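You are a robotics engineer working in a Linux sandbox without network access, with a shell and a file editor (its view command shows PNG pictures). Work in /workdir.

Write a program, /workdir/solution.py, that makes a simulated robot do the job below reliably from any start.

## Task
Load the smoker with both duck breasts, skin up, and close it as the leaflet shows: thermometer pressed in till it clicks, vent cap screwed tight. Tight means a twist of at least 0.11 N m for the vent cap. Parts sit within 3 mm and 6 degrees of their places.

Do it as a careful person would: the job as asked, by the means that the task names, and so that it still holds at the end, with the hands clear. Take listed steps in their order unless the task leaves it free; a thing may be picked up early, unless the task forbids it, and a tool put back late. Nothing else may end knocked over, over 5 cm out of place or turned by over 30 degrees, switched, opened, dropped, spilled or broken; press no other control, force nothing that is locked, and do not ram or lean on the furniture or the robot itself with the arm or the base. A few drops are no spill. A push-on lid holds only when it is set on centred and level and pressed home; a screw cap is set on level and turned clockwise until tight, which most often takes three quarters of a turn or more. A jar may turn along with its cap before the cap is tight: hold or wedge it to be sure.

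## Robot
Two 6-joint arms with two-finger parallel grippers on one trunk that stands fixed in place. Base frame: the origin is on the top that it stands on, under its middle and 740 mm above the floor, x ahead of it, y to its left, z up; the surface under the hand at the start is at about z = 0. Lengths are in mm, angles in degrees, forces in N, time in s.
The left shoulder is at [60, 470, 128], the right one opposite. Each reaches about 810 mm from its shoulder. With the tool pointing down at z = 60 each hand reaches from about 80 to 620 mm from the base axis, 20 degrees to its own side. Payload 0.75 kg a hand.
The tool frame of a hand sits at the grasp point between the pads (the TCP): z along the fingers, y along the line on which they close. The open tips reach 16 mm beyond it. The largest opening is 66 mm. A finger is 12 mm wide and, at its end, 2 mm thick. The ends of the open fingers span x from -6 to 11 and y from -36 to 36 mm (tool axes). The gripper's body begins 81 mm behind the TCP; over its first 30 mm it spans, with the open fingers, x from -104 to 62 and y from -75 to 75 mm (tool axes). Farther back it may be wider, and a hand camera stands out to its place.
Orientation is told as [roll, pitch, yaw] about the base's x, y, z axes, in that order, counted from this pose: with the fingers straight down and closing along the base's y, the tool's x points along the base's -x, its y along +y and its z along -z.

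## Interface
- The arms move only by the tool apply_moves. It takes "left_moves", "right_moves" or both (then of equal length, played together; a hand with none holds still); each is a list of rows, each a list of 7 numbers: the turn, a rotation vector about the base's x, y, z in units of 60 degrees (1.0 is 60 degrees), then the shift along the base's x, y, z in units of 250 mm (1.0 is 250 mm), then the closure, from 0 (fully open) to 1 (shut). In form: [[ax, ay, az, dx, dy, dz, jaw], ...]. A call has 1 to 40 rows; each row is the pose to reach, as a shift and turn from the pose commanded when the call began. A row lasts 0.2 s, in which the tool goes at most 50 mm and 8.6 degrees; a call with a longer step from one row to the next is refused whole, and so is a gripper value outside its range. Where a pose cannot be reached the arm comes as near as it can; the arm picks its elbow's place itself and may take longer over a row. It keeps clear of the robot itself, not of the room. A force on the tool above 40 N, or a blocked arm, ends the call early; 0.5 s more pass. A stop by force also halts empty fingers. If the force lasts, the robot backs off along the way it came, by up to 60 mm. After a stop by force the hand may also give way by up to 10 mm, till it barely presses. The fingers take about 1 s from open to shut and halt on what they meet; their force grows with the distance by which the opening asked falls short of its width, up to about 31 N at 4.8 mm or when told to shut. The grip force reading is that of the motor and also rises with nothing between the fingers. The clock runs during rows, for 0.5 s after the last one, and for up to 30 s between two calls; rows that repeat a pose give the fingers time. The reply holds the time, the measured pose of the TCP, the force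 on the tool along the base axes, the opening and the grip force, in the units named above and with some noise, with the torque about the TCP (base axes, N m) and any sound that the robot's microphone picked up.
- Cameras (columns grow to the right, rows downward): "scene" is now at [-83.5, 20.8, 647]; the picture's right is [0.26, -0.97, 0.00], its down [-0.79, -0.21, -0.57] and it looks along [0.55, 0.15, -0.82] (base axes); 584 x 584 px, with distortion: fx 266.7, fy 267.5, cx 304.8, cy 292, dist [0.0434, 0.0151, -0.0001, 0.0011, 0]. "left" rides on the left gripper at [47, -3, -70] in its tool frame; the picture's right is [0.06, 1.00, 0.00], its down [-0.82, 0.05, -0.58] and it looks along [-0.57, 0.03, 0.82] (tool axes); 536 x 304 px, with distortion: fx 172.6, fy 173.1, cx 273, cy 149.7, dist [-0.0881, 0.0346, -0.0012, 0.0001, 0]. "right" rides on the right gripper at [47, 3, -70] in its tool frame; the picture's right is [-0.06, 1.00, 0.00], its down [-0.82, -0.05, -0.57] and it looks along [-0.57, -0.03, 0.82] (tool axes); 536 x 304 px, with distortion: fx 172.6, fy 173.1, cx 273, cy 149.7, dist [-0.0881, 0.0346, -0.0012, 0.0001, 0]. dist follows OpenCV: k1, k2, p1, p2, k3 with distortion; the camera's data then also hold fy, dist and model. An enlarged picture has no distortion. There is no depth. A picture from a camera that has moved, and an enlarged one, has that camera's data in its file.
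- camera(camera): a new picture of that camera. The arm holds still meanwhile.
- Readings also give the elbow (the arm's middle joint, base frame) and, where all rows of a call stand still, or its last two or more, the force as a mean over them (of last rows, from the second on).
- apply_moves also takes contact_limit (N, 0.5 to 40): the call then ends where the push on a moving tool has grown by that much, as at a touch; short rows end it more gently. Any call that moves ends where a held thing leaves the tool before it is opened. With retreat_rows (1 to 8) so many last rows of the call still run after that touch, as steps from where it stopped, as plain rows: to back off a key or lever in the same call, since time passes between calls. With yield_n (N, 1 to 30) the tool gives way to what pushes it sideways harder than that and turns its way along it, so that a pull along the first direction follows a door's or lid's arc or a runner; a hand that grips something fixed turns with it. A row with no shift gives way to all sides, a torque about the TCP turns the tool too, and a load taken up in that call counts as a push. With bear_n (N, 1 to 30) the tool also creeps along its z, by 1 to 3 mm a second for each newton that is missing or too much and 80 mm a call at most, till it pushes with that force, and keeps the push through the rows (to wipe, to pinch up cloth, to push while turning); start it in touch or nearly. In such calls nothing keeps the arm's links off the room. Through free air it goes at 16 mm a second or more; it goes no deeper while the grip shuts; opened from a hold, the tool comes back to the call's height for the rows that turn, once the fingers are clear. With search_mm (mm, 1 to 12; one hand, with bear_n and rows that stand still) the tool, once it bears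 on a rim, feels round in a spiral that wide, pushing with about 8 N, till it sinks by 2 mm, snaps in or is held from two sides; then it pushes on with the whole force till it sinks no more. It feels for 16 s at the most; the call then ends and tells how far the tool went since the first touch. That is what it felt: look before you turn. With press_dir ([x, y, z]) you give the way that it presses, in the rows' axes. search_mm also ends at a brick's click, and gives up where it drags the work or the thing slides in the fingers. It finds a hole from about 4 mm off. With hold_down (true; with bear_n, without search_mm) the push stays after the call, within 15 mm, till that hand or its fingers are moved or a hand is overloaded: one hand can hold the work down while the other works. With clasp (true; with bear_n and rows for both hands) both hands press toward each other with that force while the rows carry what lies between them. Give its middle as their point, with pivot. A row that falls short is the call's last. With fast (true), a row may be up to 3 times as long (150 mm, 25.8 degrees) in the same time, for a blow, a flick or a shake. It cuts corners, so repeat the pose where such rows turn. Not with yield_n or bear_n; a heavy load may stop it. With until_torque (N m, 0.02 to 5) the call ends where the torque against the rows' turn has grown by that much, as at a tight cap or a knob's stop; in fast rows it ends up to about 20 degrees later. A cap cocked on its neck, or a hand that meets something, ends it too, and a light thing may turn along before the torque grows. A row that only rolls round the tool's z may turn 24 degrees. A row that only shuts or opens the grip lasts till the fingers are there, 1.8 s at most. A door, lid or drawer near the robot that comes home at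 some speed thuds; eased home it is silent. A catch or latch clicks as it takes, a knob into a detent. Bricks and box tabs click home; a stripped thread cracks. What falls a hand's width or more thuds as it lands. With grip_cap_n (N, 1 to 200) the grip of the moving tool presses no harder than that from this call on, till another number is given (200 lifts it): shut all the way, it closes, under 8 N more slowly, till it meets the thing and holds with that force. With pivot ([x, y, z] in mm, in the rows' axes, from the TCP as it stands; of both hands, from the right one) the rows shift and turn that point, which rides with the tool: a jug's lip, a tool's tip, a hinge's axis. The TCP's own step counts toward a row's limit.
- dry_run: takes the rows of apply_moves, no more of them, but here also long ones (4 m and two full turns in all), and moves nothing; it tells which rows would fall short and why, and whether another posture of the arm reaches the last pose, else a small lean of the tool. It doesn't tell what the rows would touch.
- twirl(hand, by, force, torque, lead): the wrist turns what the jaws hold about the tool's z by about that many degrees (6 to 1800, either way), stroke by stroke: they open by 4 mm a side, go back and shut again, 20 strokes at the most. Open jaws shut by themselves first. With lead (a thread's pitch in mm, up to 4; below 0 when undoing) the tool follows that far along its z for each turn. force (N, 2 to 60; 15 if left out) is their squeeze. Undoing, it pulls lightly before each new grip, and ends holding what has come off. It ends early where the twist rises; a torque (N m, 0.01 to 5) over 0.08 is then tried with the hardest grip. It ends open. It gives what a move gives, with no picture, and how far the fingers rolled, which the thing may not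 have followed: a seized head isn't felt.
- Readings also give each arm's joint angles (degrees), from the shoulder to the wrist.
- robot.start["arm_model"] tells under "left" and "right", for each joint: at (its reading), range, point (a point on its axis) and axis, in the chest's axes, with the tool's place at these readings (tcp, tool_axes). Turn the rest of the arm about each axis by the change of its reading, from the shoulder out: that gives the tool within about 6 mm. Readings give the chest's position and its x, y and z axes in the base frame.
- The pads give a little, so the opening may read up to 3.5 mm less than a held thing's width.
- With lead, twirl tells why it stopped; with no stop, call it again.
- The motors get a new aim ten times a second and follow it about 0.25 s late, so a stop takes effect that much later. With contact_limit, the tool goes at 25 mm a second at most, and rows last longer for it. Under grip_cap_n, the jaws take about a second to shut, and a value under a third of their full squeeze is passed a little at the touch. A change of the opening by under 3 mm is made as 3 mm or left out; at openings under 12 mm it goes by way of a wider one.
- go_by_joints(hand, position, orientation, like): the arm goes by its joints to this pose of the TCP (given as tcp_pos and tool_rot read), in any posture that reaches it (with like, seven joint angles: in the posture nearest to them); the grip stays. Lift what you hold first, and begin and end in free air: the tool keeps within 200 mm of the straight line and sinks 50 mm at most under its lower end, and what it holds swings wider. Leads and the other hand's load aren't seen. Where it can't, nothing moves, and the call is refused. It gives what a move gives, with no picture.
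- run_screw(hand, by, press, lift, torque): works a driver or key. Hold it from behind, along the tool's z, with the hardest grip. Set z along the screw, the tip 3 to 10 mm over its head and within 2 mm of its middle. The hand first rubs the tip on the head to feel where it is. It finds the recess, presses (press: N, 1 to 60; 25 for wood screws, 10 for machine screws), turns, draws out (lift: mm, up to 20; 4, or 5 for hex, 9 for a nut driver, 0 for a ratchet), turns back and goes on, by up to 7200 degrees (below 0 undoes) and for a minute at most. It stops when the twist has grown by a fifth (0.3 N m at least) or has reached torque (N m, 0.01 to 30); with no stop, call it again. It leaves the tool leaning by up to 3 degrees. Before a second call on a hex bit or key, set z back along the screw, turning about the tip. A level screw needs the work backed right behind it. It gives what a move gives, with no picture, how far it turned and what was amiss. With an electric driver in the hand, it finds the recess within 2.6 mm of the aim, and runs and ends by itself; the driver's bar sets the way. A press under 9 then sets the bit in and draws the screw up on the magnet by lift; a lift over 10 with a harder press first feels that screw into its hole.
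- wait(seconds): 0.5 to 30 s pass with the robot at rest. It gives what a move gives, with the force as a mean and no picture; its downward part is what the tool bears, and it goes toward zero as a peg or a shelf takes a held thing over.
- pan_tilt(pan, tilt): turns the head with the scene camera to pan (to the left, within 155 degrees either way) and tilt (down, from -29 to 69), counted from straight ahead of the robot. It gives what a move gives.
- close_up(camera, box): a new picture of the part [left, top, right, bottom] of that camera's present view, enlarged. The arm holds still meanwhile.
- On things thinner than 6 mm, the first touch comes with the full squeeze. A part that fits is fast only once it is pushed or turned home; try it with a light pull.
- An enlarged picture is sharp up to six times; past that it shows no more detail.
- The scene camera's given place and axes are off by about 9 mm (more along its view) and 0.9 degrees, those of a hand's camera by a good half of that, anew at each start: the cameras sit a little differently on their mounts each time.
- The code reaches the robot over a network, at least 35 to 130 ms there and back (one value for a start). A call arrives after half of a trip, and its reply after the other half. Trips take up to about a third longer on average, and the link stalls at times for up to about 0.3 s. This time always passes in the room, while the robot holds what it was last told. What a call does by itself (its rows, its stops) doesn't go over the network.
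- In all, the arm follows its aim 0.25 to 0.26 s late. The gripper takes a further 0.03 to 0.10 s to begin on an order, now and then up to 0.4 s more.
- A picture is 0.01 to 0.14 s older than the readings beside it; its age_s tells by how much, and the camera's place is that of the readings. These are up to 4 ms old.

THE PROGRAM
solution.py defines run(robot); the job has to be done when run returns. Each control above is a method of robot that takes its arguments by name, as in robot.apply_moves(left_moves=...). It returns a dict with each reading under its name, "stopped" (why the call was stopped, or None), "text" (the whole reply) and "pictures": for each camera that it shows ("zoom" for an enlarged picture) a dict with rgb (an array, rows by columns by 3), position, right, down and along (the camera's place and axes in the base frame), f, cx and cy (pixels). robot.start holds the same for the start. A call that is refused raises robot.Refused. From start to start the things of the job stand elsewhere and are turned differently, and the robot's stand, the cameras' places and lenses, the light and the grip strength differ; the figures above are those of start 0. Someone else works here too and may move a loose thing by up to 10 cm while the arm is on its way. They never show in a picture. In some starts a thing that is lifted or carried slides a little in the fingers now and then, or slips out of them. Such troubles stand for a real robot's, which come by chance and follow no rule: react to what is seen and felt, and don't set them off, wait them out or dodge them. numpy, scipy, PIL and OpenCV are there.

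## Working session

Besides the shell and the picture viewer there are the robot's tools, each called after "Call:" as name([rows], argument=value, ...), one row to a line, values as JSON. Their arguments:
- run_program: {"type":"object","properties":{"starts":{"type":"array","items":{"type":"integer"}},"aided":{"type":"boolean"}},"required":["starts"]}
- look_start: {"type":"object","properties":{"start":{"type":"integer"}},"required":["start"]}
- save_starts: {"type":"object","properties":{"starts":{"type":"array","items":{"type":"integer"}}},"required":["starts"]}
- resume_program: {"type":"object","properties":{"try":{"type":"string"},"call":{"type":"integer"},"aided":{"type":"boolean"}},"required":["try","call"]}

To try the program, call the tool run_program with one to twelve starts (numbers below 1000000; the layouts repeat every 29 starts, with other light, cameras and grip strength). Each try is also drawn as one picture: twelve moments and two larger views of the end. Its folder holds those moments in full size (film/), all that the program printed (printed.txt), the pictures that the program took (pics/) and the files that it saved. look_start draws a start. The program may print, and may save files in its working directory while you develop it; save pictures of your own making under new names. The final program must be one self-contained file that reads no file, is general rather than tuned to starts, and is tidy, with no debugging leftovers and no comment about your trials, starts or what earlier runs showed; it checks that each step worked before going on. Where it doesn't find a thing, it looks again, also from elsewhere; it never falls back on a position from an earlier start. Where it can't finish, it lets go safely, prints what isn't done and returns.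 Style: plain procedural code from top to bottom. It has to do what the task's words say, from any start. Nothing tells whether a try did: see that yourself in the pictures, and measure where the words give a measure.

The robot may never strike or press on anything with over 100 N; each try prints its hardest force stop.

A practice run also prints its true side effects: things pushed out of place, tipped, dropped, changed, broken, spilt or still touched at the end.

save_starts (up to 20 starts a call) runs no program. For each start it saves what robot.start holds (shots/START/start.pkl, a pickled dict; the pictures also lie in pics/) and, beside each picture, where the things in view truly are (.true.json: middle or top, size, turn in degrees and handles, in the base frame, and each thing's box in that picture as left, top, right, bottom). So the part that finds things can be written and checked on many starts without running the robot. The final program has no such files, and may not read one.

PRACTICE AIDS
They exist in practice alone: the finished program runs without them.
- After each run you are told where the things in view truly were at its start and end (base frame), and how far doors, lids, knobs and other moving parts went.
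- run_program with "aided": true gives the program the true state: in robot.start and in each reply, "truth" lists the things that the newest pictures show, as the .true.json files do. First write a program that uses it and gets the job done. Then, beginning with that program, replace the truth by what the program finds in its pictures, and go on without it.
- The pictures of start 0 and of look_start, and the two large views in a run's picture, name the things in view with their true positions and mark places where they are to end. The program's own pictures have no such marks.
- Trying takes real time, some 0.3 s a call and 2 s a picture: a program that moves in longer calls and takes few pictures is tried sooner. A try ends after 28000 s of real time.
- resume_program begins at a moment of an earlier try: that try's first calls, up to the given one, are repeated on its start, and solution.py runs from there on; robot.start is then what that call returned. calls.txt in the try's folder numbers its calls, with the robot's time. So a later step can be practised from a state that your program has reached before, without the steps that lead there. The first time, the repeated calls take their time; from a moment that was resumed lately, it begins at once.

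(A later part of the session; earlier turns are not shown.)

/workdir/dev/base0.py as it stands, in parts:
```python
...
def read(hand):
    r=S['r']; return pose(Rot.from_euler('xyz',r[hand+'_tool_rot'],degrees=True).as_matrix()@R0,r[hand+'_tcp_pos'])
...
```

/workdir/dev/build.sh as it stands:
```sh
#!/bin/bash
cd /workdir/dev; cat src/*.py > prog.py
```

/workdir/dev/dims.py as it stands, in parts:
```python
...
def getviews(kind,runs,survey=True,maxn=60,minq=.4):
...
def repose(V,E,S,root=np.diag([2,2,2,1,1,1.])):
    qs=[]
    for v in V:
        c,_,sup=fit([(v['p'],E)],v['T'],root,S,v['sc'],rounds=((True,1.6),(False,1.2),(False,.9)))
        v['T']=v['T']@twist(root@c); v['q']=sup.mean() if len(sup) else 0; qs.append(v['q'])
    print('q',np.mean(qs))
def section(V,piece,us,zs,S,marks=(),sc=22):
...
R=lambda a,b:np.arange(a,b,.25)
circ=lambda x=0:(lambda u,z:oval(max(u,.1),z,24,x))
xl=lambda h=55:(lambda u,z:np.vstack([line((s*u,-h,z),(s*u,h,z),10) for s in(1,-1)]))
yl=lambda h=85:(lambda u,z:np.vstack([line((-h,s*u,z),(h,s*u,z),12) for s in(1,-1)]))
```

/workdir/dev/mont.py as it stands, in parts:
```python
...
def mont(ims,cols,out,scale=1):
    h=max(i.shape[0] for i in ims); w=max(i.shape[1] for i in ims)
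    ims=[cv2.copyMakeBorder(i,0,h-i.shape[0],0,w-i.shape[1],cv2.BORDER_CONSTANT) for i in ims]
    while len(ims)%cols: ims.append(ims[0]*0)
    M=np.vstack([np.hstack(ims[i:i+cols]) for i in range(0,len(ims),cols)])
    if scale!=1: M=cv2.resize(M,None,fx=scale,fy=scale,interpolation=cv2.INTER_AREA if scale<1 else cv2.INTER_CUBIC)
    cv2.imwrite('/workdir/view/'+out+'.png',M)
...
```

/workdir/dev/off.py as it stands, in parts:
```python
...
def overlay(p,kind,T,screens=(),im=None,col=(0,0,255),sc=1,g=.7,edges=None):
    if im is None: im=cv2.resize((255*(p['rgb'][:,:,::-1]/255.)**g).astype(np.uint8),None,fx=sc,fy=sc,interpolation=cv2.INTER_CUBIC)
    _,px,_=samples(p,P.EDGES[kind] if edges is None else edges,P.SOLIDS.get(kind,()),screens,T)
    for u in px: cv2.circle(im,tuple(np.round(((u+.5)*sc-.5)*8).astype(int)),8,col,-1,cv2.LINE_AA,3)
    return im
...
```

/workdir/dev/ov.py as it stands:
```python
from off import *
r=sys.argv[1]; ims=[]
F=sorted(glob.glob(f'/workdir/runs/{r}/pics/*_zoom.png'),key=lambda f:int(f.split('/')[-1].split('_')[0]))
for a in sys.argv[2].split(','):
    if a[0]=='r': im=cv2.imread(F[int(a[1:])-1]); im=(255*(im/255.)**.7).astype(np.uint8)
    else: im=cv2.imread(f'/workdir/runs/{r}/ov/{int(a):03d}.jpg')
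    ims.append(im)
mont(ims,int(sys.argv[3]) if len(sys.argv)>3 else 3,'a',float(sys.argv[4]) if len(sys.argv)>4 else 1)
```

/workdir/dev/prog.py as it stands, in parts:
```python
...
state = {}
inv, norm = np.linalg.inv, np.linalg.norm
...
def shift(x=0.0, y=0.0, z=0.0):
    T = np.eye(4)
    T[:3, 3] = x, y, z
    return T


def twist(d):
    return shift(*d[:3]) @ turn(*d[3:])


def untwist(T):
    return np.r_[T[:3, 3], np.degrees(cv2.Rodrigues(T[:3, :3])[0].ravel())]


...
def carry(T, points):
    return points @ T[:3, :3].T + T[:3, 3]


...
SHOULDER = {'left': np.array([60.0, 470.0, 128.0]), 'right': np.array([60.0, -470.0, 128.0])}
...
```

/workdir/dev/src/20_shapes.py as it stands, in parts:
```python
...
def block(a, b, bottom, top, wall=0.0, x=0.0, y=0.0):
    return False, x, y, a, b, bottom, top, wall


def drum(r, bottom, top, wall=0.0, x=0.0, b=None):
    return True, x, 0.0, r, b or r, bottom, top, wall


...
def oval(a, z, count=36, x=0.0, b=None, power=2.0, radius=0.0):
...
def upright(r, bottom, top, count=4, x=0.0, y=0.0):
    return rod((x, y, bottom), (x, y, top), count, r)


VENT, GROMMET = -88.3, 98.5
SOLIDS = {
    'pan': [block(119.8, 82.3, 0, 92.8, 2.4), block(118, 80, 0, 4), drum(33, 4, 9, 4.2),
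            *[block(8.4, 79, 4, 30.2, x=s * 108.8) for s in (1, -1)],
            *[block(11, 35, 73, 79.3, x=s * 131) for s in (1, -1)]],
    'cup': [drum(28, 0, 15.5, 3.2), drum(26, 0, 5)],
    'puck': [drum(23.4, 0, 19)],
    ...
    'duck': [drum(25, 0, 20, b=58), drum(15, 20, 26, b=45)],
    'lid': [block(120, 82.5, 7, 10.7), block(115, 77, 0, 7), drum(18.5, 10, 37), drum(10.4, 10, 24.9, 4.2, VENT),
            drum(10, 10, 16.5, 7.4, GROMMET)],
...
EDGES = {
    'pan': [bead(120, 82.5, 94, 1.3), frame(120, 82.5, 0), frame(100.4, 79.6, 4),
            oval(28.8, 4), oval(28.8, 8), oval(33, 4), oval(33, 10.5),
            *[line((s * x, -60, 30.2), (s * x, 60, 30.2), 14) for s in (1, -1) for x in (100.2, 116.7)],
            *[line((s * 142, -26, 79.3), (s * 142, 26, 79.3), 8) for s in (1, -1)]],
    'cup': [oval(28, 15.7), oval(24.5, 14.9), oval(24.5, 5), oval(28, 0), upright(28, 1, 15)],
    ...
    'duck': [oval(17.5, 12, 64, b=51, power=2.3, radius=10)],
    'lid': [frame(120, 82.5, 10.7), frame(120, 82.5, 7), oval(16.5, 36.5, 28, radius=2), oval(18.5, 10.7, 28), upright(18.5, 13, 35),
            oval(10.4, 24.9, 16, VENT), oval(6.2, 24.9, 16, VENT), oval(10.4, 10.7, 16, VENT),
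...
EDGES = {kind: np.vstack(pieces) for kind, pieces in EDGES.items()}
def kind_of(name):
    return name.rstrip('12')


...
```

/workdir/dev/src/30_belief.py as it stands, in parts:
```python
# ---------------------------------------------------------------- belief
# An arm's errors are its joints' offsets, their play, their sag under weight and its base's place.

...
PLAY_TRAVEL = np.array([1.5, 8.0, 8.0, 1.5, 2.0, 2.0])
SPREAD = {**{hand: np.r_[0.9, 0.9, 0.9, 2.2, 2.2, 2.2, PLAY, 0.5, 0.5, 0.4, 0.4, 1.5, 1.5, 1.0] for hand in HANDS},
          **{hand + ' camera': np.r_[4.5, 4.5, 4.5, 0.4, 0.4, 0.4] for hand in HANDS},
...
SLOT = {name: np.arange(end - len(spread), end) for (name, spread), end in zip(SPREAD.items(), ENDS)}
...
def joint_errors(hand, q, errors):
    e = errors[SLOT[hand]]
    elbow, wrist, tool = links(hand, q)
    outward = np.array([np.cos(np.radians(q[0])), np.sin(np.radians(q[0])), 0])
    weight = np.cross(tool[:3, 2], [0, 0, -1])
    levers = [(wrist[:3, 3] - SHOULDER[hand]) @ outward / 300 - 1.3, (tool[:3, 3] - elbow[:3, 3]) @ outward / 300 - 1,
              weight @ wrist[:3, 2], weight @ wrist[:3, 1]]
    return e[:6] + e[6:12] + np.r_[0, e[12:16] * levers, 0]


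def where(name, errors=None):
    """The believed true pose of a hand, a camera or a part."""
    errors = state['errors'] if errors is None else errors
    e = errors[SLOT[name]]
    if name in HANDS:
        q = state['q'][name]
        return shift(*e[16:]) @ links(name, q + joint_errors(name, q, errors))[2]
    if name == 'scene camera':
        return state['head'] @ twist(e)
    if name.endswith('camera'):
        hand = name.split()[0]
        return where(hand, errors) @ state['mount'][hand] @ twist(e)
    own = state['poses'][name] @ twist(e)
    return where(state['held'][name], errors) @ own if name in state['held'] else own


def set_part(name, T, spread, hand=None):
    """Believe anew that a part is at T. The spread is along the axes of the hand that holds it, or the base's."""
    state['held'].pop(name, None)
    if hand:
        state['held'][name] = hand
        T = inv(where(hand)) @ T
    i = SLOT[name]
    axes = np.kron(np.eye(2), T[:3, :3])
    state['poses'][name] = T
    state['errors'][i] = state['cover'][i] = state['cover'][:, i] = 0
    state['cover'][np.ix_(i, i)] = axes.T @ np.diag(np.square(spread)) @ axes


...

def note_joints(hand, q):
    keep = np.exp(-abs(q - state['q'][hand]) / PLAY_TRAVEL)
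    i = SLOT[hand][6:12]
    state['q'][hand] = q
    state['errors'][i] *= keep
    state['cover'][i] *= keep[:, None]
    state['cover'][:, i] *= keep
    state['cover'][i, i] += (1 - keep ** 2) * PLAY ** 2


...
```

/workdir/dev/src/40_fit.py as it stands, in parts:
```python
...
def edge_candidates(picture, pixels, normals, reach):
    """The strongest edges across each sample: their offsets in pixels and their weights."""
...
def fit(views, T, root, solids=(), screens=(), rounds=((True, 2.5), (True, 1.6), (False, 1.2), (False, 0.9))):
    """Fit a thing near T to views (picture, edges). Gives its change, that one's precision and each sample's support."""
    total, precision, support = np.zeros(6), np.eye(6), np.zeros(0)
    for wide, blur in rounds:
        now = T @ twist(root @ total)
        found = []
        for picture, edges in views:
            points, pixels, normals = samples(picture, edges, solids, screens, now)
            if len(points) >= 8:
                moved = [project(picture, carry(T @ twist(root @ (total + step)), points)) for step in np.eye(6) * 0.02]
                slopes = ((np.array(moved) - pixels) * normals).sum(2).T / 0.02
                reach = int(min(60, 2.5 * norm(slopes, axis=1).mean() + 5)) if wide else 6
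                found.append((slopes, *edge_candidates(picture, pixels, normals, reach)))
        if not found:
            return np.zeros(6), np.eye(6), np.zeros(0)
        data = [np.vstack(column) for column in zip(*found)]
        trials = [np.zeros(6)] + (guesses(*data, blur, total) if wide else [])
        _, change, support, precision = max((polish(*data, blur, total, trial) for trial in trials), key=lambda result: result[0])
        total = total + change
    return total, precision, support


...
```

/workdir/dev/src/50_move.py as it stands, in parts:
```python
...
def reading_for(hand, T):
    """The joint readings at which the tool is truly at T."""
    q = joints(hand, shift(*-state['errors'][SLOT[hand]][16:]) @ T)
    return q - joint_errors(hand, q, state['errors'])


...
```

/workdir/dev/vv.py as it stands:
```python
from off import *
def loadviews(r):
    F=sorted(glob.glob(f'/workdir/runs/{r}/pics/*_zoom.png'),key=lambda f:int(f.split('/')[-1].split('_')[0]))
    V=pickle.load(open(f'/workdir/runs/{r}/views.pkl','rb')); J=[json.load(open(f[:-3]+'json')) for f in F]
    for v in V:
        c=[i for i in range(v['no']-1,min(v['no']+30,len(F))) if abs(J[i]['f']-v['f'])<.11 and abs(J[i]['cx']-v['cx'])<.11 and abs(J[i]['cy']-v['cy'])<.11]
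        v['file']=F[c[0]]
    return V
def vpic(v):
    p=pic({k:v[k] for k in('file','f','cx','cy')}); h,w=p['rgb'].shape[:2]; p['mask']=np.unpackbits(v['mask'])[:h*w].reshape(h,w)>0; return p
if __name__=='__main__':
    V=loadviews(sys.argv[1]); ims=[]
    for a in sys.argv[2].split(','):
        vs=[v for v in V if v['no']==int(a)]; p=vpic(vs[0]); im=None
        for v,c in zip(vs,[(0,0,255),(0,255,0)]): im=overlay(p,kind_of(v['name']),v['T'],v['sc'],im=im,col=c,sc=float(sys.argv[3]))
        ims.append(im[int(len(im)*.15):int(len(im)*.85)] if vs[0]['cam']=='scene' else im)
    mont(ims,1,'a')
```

View /workdir/view/a.png

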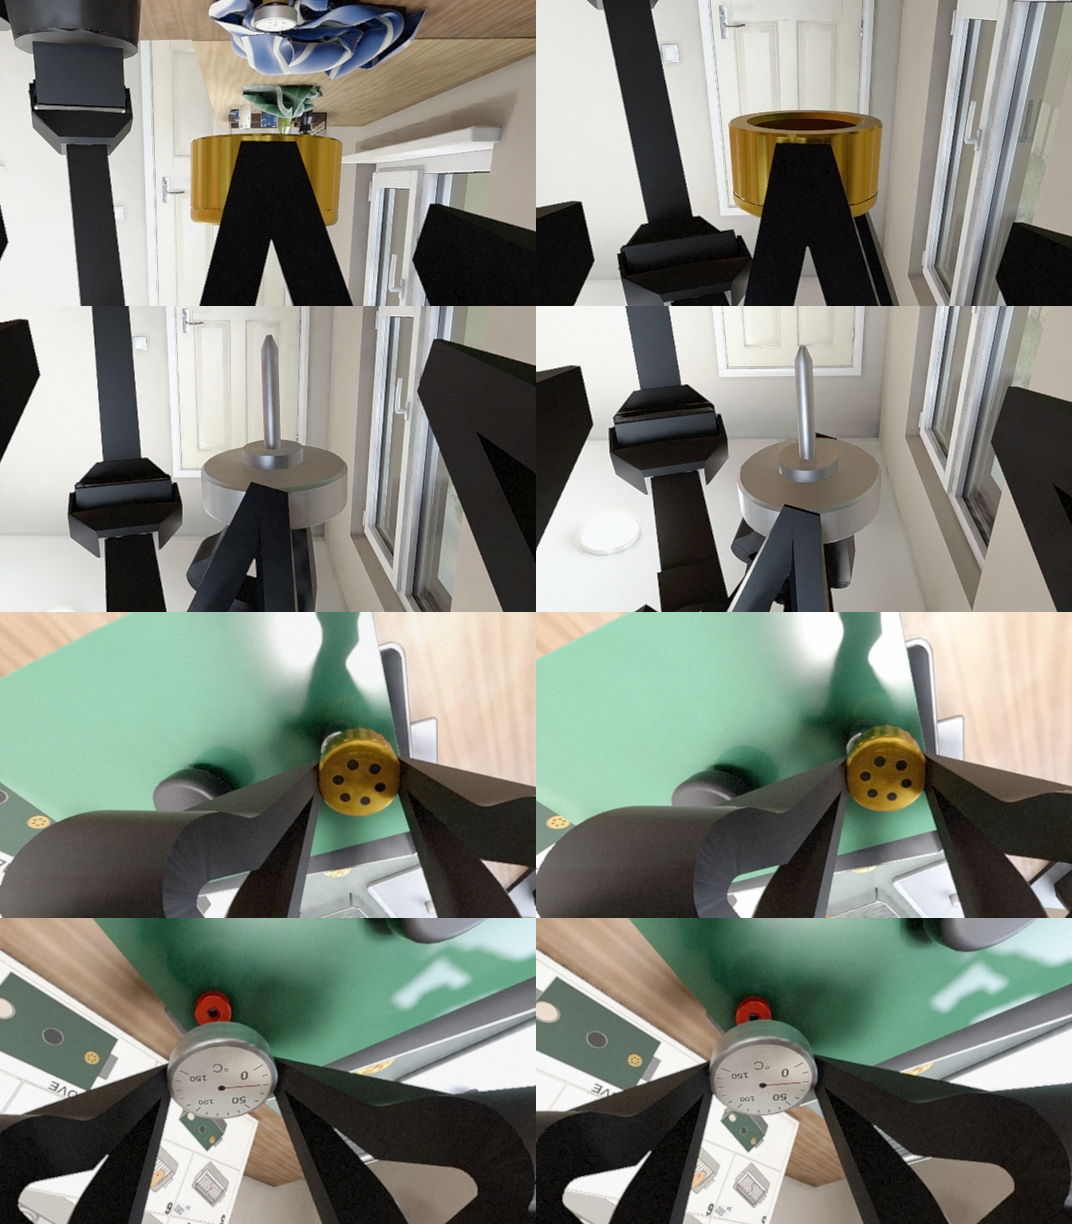

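```bash
cd /workdir/dev; cat > sv.py <<'E'
# python sv.py scale cols run:no run:no ...
from vv import *
ims=[]; C={}
for a in sys.argv[3:]:
    r,no=a.split(':'); r=glob.glob(f'../runs/{r[:3]}_start{r[4:]}')[0].split('/')[-1]
    V=C.get(r) or C.setdefault(r,loadviews(r)); vs=[v for v in V if v['no']==int(no)]; p=vpic(vs[0]); im=None; sc=float(sys.argv[1])
    for v,c in zip(vs,[(0,0,255),(0,255,0),(255,0,255)]): im=overlay(p,kind_of(v['name']),v['T'],v['sc'],im=im,col=c,sc=sc)
    if vs[0]['cam']=='scene': im=cv2.resize(im,None,fx=.8,fy=.8,interpolation=cv2.INTER_AREA); im=im[(len(im)-int(380*sc))//2:][:int(380*sc)].copy()
    cv2.putText(im,a+' '+' '.join(f"{v['name']} {v['q']:.2f}" for v in vs),(4,16),0,.5,(0,255,255),1); ims.append(im)
mont(ims,int(sys.argv[2]),'a')
E
python sv.py 1.5 2 013_53:27 013_53:28 013_82:27 013_70:68
```

```text
(no output)
```

View /workdir/view/a.png

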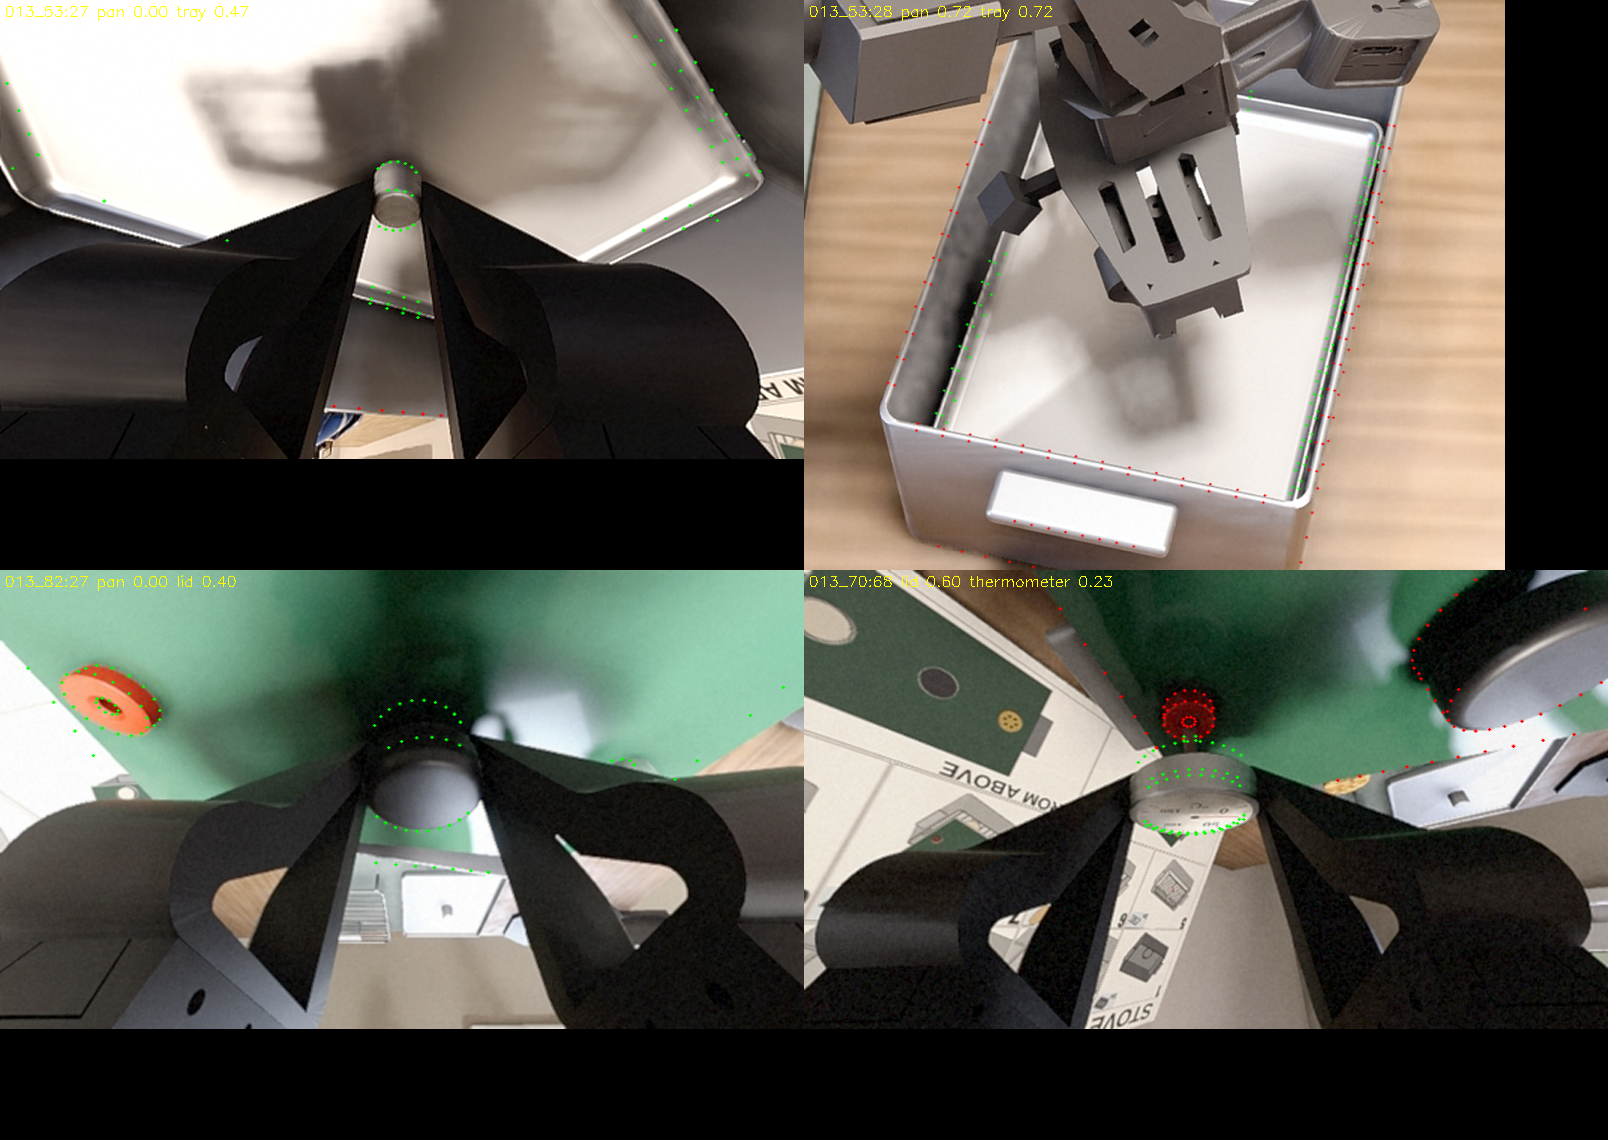

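```bash
cd /workdir/dev; python - <<'E'
from vv import *
ims=[]
for r,no in(('013_start53',28),('013_start53',10),('013_start82',10)):
    V=loadviews(r); vs=[v for v in V if v['no']==no]; p=vpic(vs[0]); im=overlay(p,'pan',vs[0]['T'],vs[0]['sc'],sc=3)
    ims+=[im[900:1500,100:700],im[1000:1600,1100:1700]]; print(vs[0]['T'][:3,3],vs[0]['q'],p['f'])
mont(ims[0::2]+ims[1::2],3,'a')
E
```

```text
[  15.7 -104.9  776.4] 0.7178470300578691 1447.9
[  17.  -105.   776.9] 0.7036531335272063 1414.0
[ -3.2  -6.3 780.8] 0.729808328121489 1368.7
```

View /workdir/view/a.png

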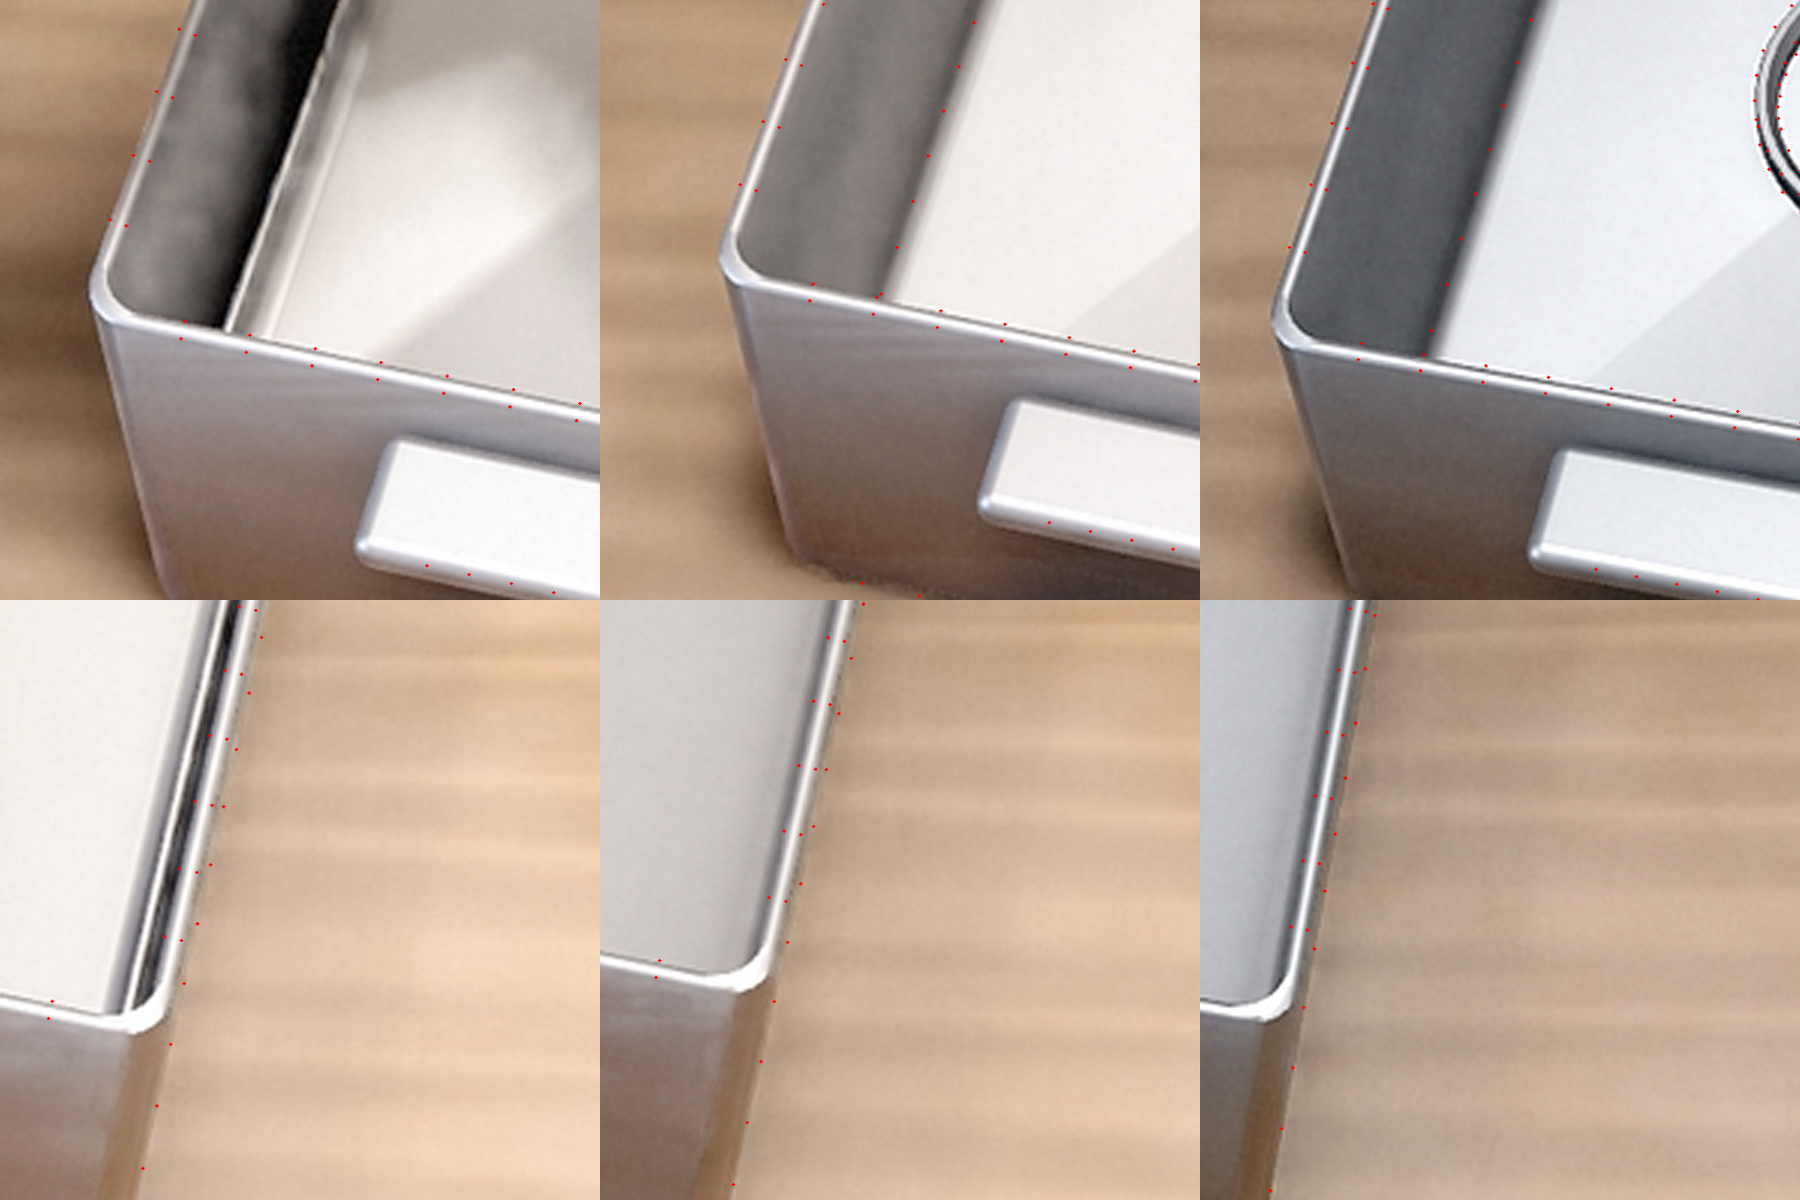

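```bash
cd /workdir/runs; sed -n 100,104p 013_start70/calls.txt | cut -c1-400; ls 013_start70 010_start18 011_start21 009_start0; grep -v "see#.* ok" 013_start45/log.txt | cut -c1-130 | grep -v "see#\|jaw . 66" | sed -n 8,200p | awk '{$1=$1};1' | cut -c1-75 | paste - - | head -60
```

```text
100 107.8 s close_up
101 108.0 s close_up
102 109.4 s apply_moves
103 111.3 s apply_moves
104 112.5 s apply_moves
009_start0:
calls.txt
film
film.png
log.pkl
pics
printed.txt
solution.py

010_start18:
calls.txt
film
film.png
log.pkl
log.txt
pics
printed.txt
solution.py

011_start21:
calls.txt
film
film.png
log.pkl
pics
printed.txt
solution.py

013_start70:
calls.txt
film
film.png
log.txt
ov
pics
printed.txt
solution.py
views.pkl
[48] jaw l 0 -> 17.1 F33.2 moved 0.9 0.2 0.1	[50] take ['tray', 'left'] True
[58] off tray 1.8 73.0 3.0 xy 0.4 -1.7 F [-5.8, 8.5, -3.5]	[59] off tray 0.6 71.6 0.3 xy -0.3 -0.5 F [-7.5, 8.8, -5.2]
[68] off tray 0.2 3.5 0.4 xy -0.2 -0.1 F [6.6, -9.9, 13.1]	[69] off tray 0.2 3.0 0.4 xy -0.1 0.1 F [2.2, -2.3, 15.9]
[71] off tray 1.0 4.5 0.9 xy 1.0 -0.2 F [5.1, -5.0, -6.7]	[73] off tray 0.2 4.8 0.2 xy -0.2 -0.1 F [0.8, -1.0, -8.0]
[76] off tray 0.6 1.7 0.6 xy 0.6 0.2 F [3.1, -2.9, 17.0]	[76] put ['tray', 'pan'] True
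[77] jaw l 28 -> 28.0 F0.2 moved -2.0 1.0 -5.6	[81] off tray 0.1 0.5 1.4 xy 0.1 -0.1 F
[81] off tray 0.1 -0.1 0.5 xy 0.0 0.1 F	[85] off tray 0.4 0.1 0.5 xy 0.1 0.4 F
[85] TRUE tray -0.2 1.0 30.5 yaw -180 tilt 0	[85] WAY rack left 0.2535437125740733 0.0
[90] jaw l 35 -> 35.8 F0.1 moved 1.2 0.4 -0.3	[96] jaw l 0 -> 11.2 F33.1 moved 0.8 0.2 -1.4
[98] take ['rack', 'left'] True	[107] off rack 0.5 68.1 0.9 xy -0.0 0.5 F [7.0, -9.9, 0.5]
[113] off rack 1.0 3.1 0.4 xy 0.3 1.0 F [7.8, -10.5, -4.3]	[120] off rack 0.1 4.5 0.5 xy 0.0 -0.1 F [-7.1, 8.5, -3.8]
[122] off rack 1.7 1.7 0.4 xy 1.3 -1.0 F [3.7, -4.1, 16.2]	[126] off rack 1.0 5.3 0.6 xy -0.4 1.0 F [-6.5, 9.5, -2.8]
[128] off rack 0.5 4.2 0.6 xy 0.1 -0.5 F [-6.4, 9.0, -1.6]	[130] off rack 1.9 1.7 0.3 xy 0.9 -1.7 F [7.6, -10.3, 0.0]
[132] off rack 0.6 5.2 0.4 xy -0.2 0.5 F [-4.9, 5.9, -2.0]	[134] off rack 2.2 1.5 0.2 xy 1.9 -1.0 F [2.2, -3.1, 15.7]
[137] off rack 0.5 4.6 0.2 xy 0.1 0.5 F [5.4, -8.6, -4.8]	[139] off rack 0.8 1.3 0.2 xy 0.7 -0.4 F [-1.3, 0.4, 11.7]
[139] put ['rack', 'pan'] True	[140] jaw l 21 -> 21.0 F0.0 moved -0.0 0.1 -3.4
[144] off rack 1.3 0.8 0.2 xy 0.8 -1.1 F	[144] off rack 1.6 0.3 0.1 xy 0.8 -1.4 F
[150] off rack 1.0 0.4 0.2 xy 0.9 -0.4 F	[150] TRUE tray -0.2 1.0 30.5 yaw -180 tilt 0
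[150] TRUE rack 0.0 0.0 34.0 yaw -180 tilt 0	[150] WAY duck1 right 5.466986934430173 32.0
[163] take ['duck1', 'right'] False	[168] WAY duck1 right 5.460634178042192 32.0
[180] jaw r 0 -> 51.5 F5.3 moved 0.6 0.6 -0.3	[182] take ['duck1', 'right'] True
[186] show duck1 0.5314468682824331 [-55.7 -6.2 120.3 -91.9 32.3 108.4]	[209] off duck1 2.1 42.0 1.4 xy -48.5 -1.4 F [8.6, 22.6, 2.4]
[212] off duck1 0.7 43.0 0.9 xy -50.4 -0.6 F [-1.0, 0.1, 1.8]	[217] off duck1 0.9 4.5 1.1 xy -49.9 -0.9 F [8.9, 19.5, 0.1]
[220] off duck1 1.0 2.4 0.7 xy -49.6 1.0 F [2.6, 5.5, 7.8]	[228] off duck1 0.6 6.9 0.6 xy -50.4 -0.4 F [-1.4, -4.4, 1.4]
[229] off duck1 2.3 2.6 0.9 xy -50.3 2.3 F [0.2, 4.5, 7.1]	[231] off duck1 0.1 5.0 0.2 xy -50.0 0.1 F [0.5, -2.4, -7.7]
[234] off duck1 1.4 2.9 0.7 xy -50.2 1.4 F [-0.8, -0.4, 5.2]	[237] off duck1 0.4 6.2 0.5 xy -50.0 0.4 F [-0.1, -2.4, -7.1]
[240] off duck1 2.3 2.5 0.7 xy -51.3 1.9 F [1.3, 5.1, 7.6]	[240] put ['duck1', 'pan'] False
[241] jaw r 61 -> 61.0 F0.1 moved -1.7 0.8 -0.3	[245] off duck1 1.5 4.0 0.8 xy -50.0 1.5 F
[245] off duck1 2.4 1.1 0.9 xy -51.0 2.2 F	[250] off duck1 2.4 1.1 0.9 xy -51.0 2.2 F
[250] TRUE tray -0.2 1.0 30.5 yaw -180 tilt 0	[250] TRUE rack 2.0 0.3 34.0 yaw -180 tilt 0
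[250] TRUE duck1 -48.2 2.7 62.0 yaw -1 tilt 0	[250] WAY duck2 right 8.009913569567672 40.00000000000001
[267] jaw r 0 -> 51.2 F5.6 moved -0.0 -0.3 -0.9	[269] take ['duck2', 'right'] True
[283] off duck2 2.2 45.7 1.6 xy 51.3 1.7 F [7.8, 13.9, -1.7]	[286] off duck2 1.8 45.0 0.7 xy 51.6 0.8 F [5.8, 10.2, -3.5]
[292] off duck2 1.0 45.4 0.3 xy 50.9 0.2 F [-11.5, -17.6, -3.2]	[301] off duck2 2.0 7.3 0.7 xy 52.0 0.2 F [-6.2, -10.4, -0.1]
[304] off duck2 0.7 6.3 0.7 xy 50.2 0.6 F [2.1, 4.2, 3.4]	[306] off duck2 2.0 3.0 1.0 xy 50.9 1.8 F [2.5, 4.5, 6.9]
[311] off duck2 0.4 5.4 0.4 xy 50.3 0.3 F [2.0, 1.3, -7.2]	[314] off duck2 1.9 2.7 1.2 xy 50.7 1.8 F [-1.9, -1.3, 6.2]
[323] off duck2 0.7 3.6 0.5 xy 49.3 0.1 F [-12.1, -16.1, -0.7]	[324] off duck2 0.7 3.7 0.7 xy 49.6 0.5 F [-8.3, -11.2, 4.3]
[327] off duck2 0.4 4.3 0.5 xy 50.4 0.1 F [-3.2, -5.7, 2.3]	[329] off duck2 3.2 4.0 1.2 xy 51.0 3.0 F [7.6, 8.7, 10.4]
[329] put ['duck2', 'pan'] False	[330] jaw r 61 -> 60.2 F0.1 moved -0.4 0.3 0.3
[334] off duck2 4.0 3.6 1.3 xy 51.8 3.6 F	[334] off duck2 5.3 0.8 1.0 xy 51.8 5.0 F
[341] off duck2 5.4 0.9 0.9 xy 52.1 5.0 F	[341] TRUE tray -0.2 1.0 30.5 yaw -180 tilt 0
[341] TRUE rack 2.6 2.5 34.0 yaw -179 tilt 0	[341] TRUE duck1 -47.6 4.8 62.0 yaw -1 tilt 0
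[341] TRUE duck2 51.9 5.1 62.0 yaw 178 tilt 0	
```

```bash
cd /workdir/dev
python - <<'E'
s=open('src/30_belief.py').read()
s=s.replace("their sag under weight and its base's place.","their sag under its own weight, their sag under\n# a load and its base's place.")
s=s.replace("PLAY, 0.5, 0.5, 0.4, 0.4, 1.5, 1.5, 1.0]","PLAY, 0.5, 0.5, 0.4, 0.4, 0.0, 1.5, 1.5, 1.0]")
a=s.index("    levers = ["); b=s.index("def where")
s=s[:a]+"""    wrist_levers = [weight @ wrist[:3, 2], weight @ wrist[:3, 1]]
    reaches = [(a[:3, 3] - b) @ outward / 300 for a, b in ((wrist, SHOULDER[hand]), (tool, SHOULDER[hand]), (tool, elbow[:3, 3]))]
    sag = e[12:16] * [reaches[0] - 1.3, reaches[2] - 1, *wrist_levers] + e[16] * np.r_[reaches[1:], 2 * np.array(wrist_levers)]
    return e[:6] + e[6:12] + np.r_[0, sag, 0]


"""+s[b:]
s=s.replace("shift(*e[16:])","shift(*e[17:])")
a=s.index("def set_part"); b=s.index("def note_joints")
s=s[:a]+'''def forget(slots):
    state['errors'][slots] = state['cover'][slots] = state['cover'][:, slots] = 0


def loosen(name, spread):
    """Trust a part's pose less: along the base's axes or, if it is held, along the tool's about the fingertips."""
    own = state['poses'][name]
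    pivot = shift(z=8) if name in state['held'] else shift(*own[:3, 3])
    root = np.array([untwist(inv(own) @ pivot @ twist(d) @ inv(pivot) @ own) for d in np.diag(spread) / 100]).T * 100
    state['cover'][np.ix_(SLOT[name], SLOT[name])] += root @ root.T


def set_part(name, T, spread, hand=None):
    """Believe anew that a part is at T, in a hand or not."""
    if name in state['held']:
        forget(SLOT[state['held'].pop(name)][16])
    state['poses'][name] = inv(where(hand)) @ T if hand else T
    if hand:
        state['held'][name] = hand
    forget(SLOT[name])
    loosen(name, spread)


def expect_load(hand, sag):
    slot = SLOT[hand][16]
    state['errors'][slot], state['cover'][slot, slot] = sag, (0.6 * sag) ** 2


'''+s[b:]
open('src/30_belief.py','w').write(s)
s=open('src/50_move.py').read()
s=s.replace("[SLOT[hand]][16:]","[SLOT[hand]][17:]")
open('src/50_move.py','w').write(s)
s=open('src/40_fit.py').read()
s=s.replace("""                reach = int(min(60, 2.5 * norm(slopes, axis=1).mean() + 5)) if wide else 6
                found.append((slopes, *edge_candidates(picture, pixels, normals, reach)))
""","""                grain = np.hypot(1, 0.22 * picture['f'] / carry(now, points)[:, 2:])
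                reach = int(min(60, 2.5 * norm(slopes, axis=1).mean() * wide + 5 * grain.mean()))
                offsets, weights = edge_candidates(picture, pixels, normals, reach)
                found.append((slopes / grain, offsets / grain, weights))
""")
open('src/40_fit.py','w').write(s)
s=open('src/20_shapes.py').read()
s=s.replace("block(115, 77, 0, 7), drum(18.5, 10, 37),","block(116, 78.5, 0, 7), drum(18.3, 21.5, 36), drum(9, 10, 22),")
s=s.replace("oval(16.5, 36.5, 28, radius=2), oval(18.5, 10.7, 28), upright(18.5, 13, 35),","oval(16.5, 35.3, 28, radius=2), oval(18.5, 21.8, 28), upright(18.5, 23, 34),")
open('src/20_shapes.py','w').write(s)
E
./build.sh
cat > d_sec.py <<'E'
from dims import *
runs=['013_start53','013_start45','013_start82','013_start70','013_start74']
ims=[]
V=getviews('rack',runs[:2],maxn=30); repose(V,EDGES['rack'],SOLIDS['rack']); V=[v for v in V if v['q']>.55]
ims+=[section(V,yl(),R(57,71),R(17,31),[]),section(V,xl(),R(93,107),R(17,31),[]),section(V,xl(),R(38,52),R(17,31),[]),section(V,xl(15),R(0,14),R(44,58),[])]
V=getviews('lid',runs[2:],maxn=24); repose(V,EDGES['lid'],SOLIDS['lid']); V=[v for v in V if v['q']>.55]; S=[block(119,81,7,9),drum(17,23,34),drum(9,10,23,2,VENT),drum(8.5,10,14,5,GROMMET)]
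ims+=[section(V,circ(),R(10,24),R(18,42),S),section(V,circ(VENT),R(2,14),R(8,30),S),section(V,circ(GROMMET),R(0.5,14),R(6,22),S)]
V=getviews('thermometer',runs[2:],maxn=24); repose(V,EDGES['thermometer'],SOLIDS['thermometer']); V=[v for v in V if v['q']>.55]
ims+=[section(V,circ(),R(14,26),R(34,54),[drum(20.5,41,47)])]
mont(ims,4,'a')
E
time python d_sec.py
```

```text
q 0.7100379015522517
q 0.711896384940876
q 0.6727380845148346
real	1m36.024s
user	1m35.221s
sys	0m0.452s
```

View /workdir/view/a.png

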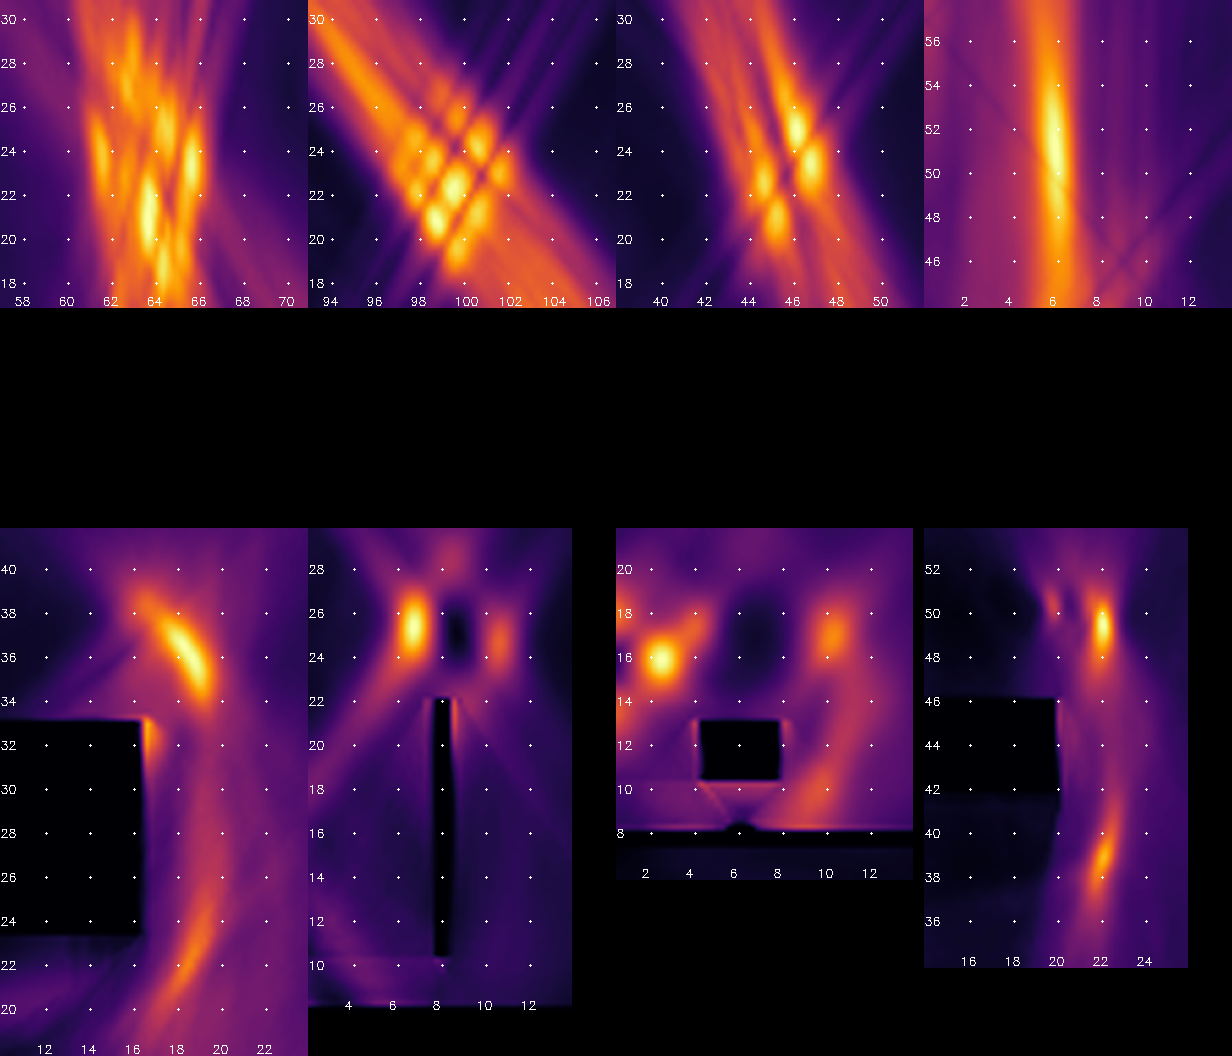

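```bash
cd /workdir; ls runs/00[2459]*/pics | head -40; ls view
```

```text
runs/002_start1/pics:
000_left.json
000_left.png
000_right.json
000_right.png
000_scene.json
000_scene.png

runs/004_start0/pics:
000_left.json
000_left.png
000_right.json
000_right.png
000_scene.json
000_scene.png
001_zoom.json
001_zoom.png
002_zoom.json
002_zoom.png
003_zoom.json
003_zoom.png
004_zoom.json
004_zoom.png
005_zoom.json
005_zoom.png
006_zoom.json
006_zoom.png
007_zoom.json
007_zoom.png
008_zoom.json
008_zoom.png
009_zoom.json
009_zoom.png

runs/005_start0/pics:
000_left.json
000_left.png
000_right.json
000_right.png
000_scene.json
a.png
all0.png
all1.png
all2.png
all3.png
b.png
```

```bash
cd /workdir/dev; python ov.py 004_start0 r1,r2,r3,r4,r5,r6,r7,r8,r9 3 0.75
```

```text
(no output)
```

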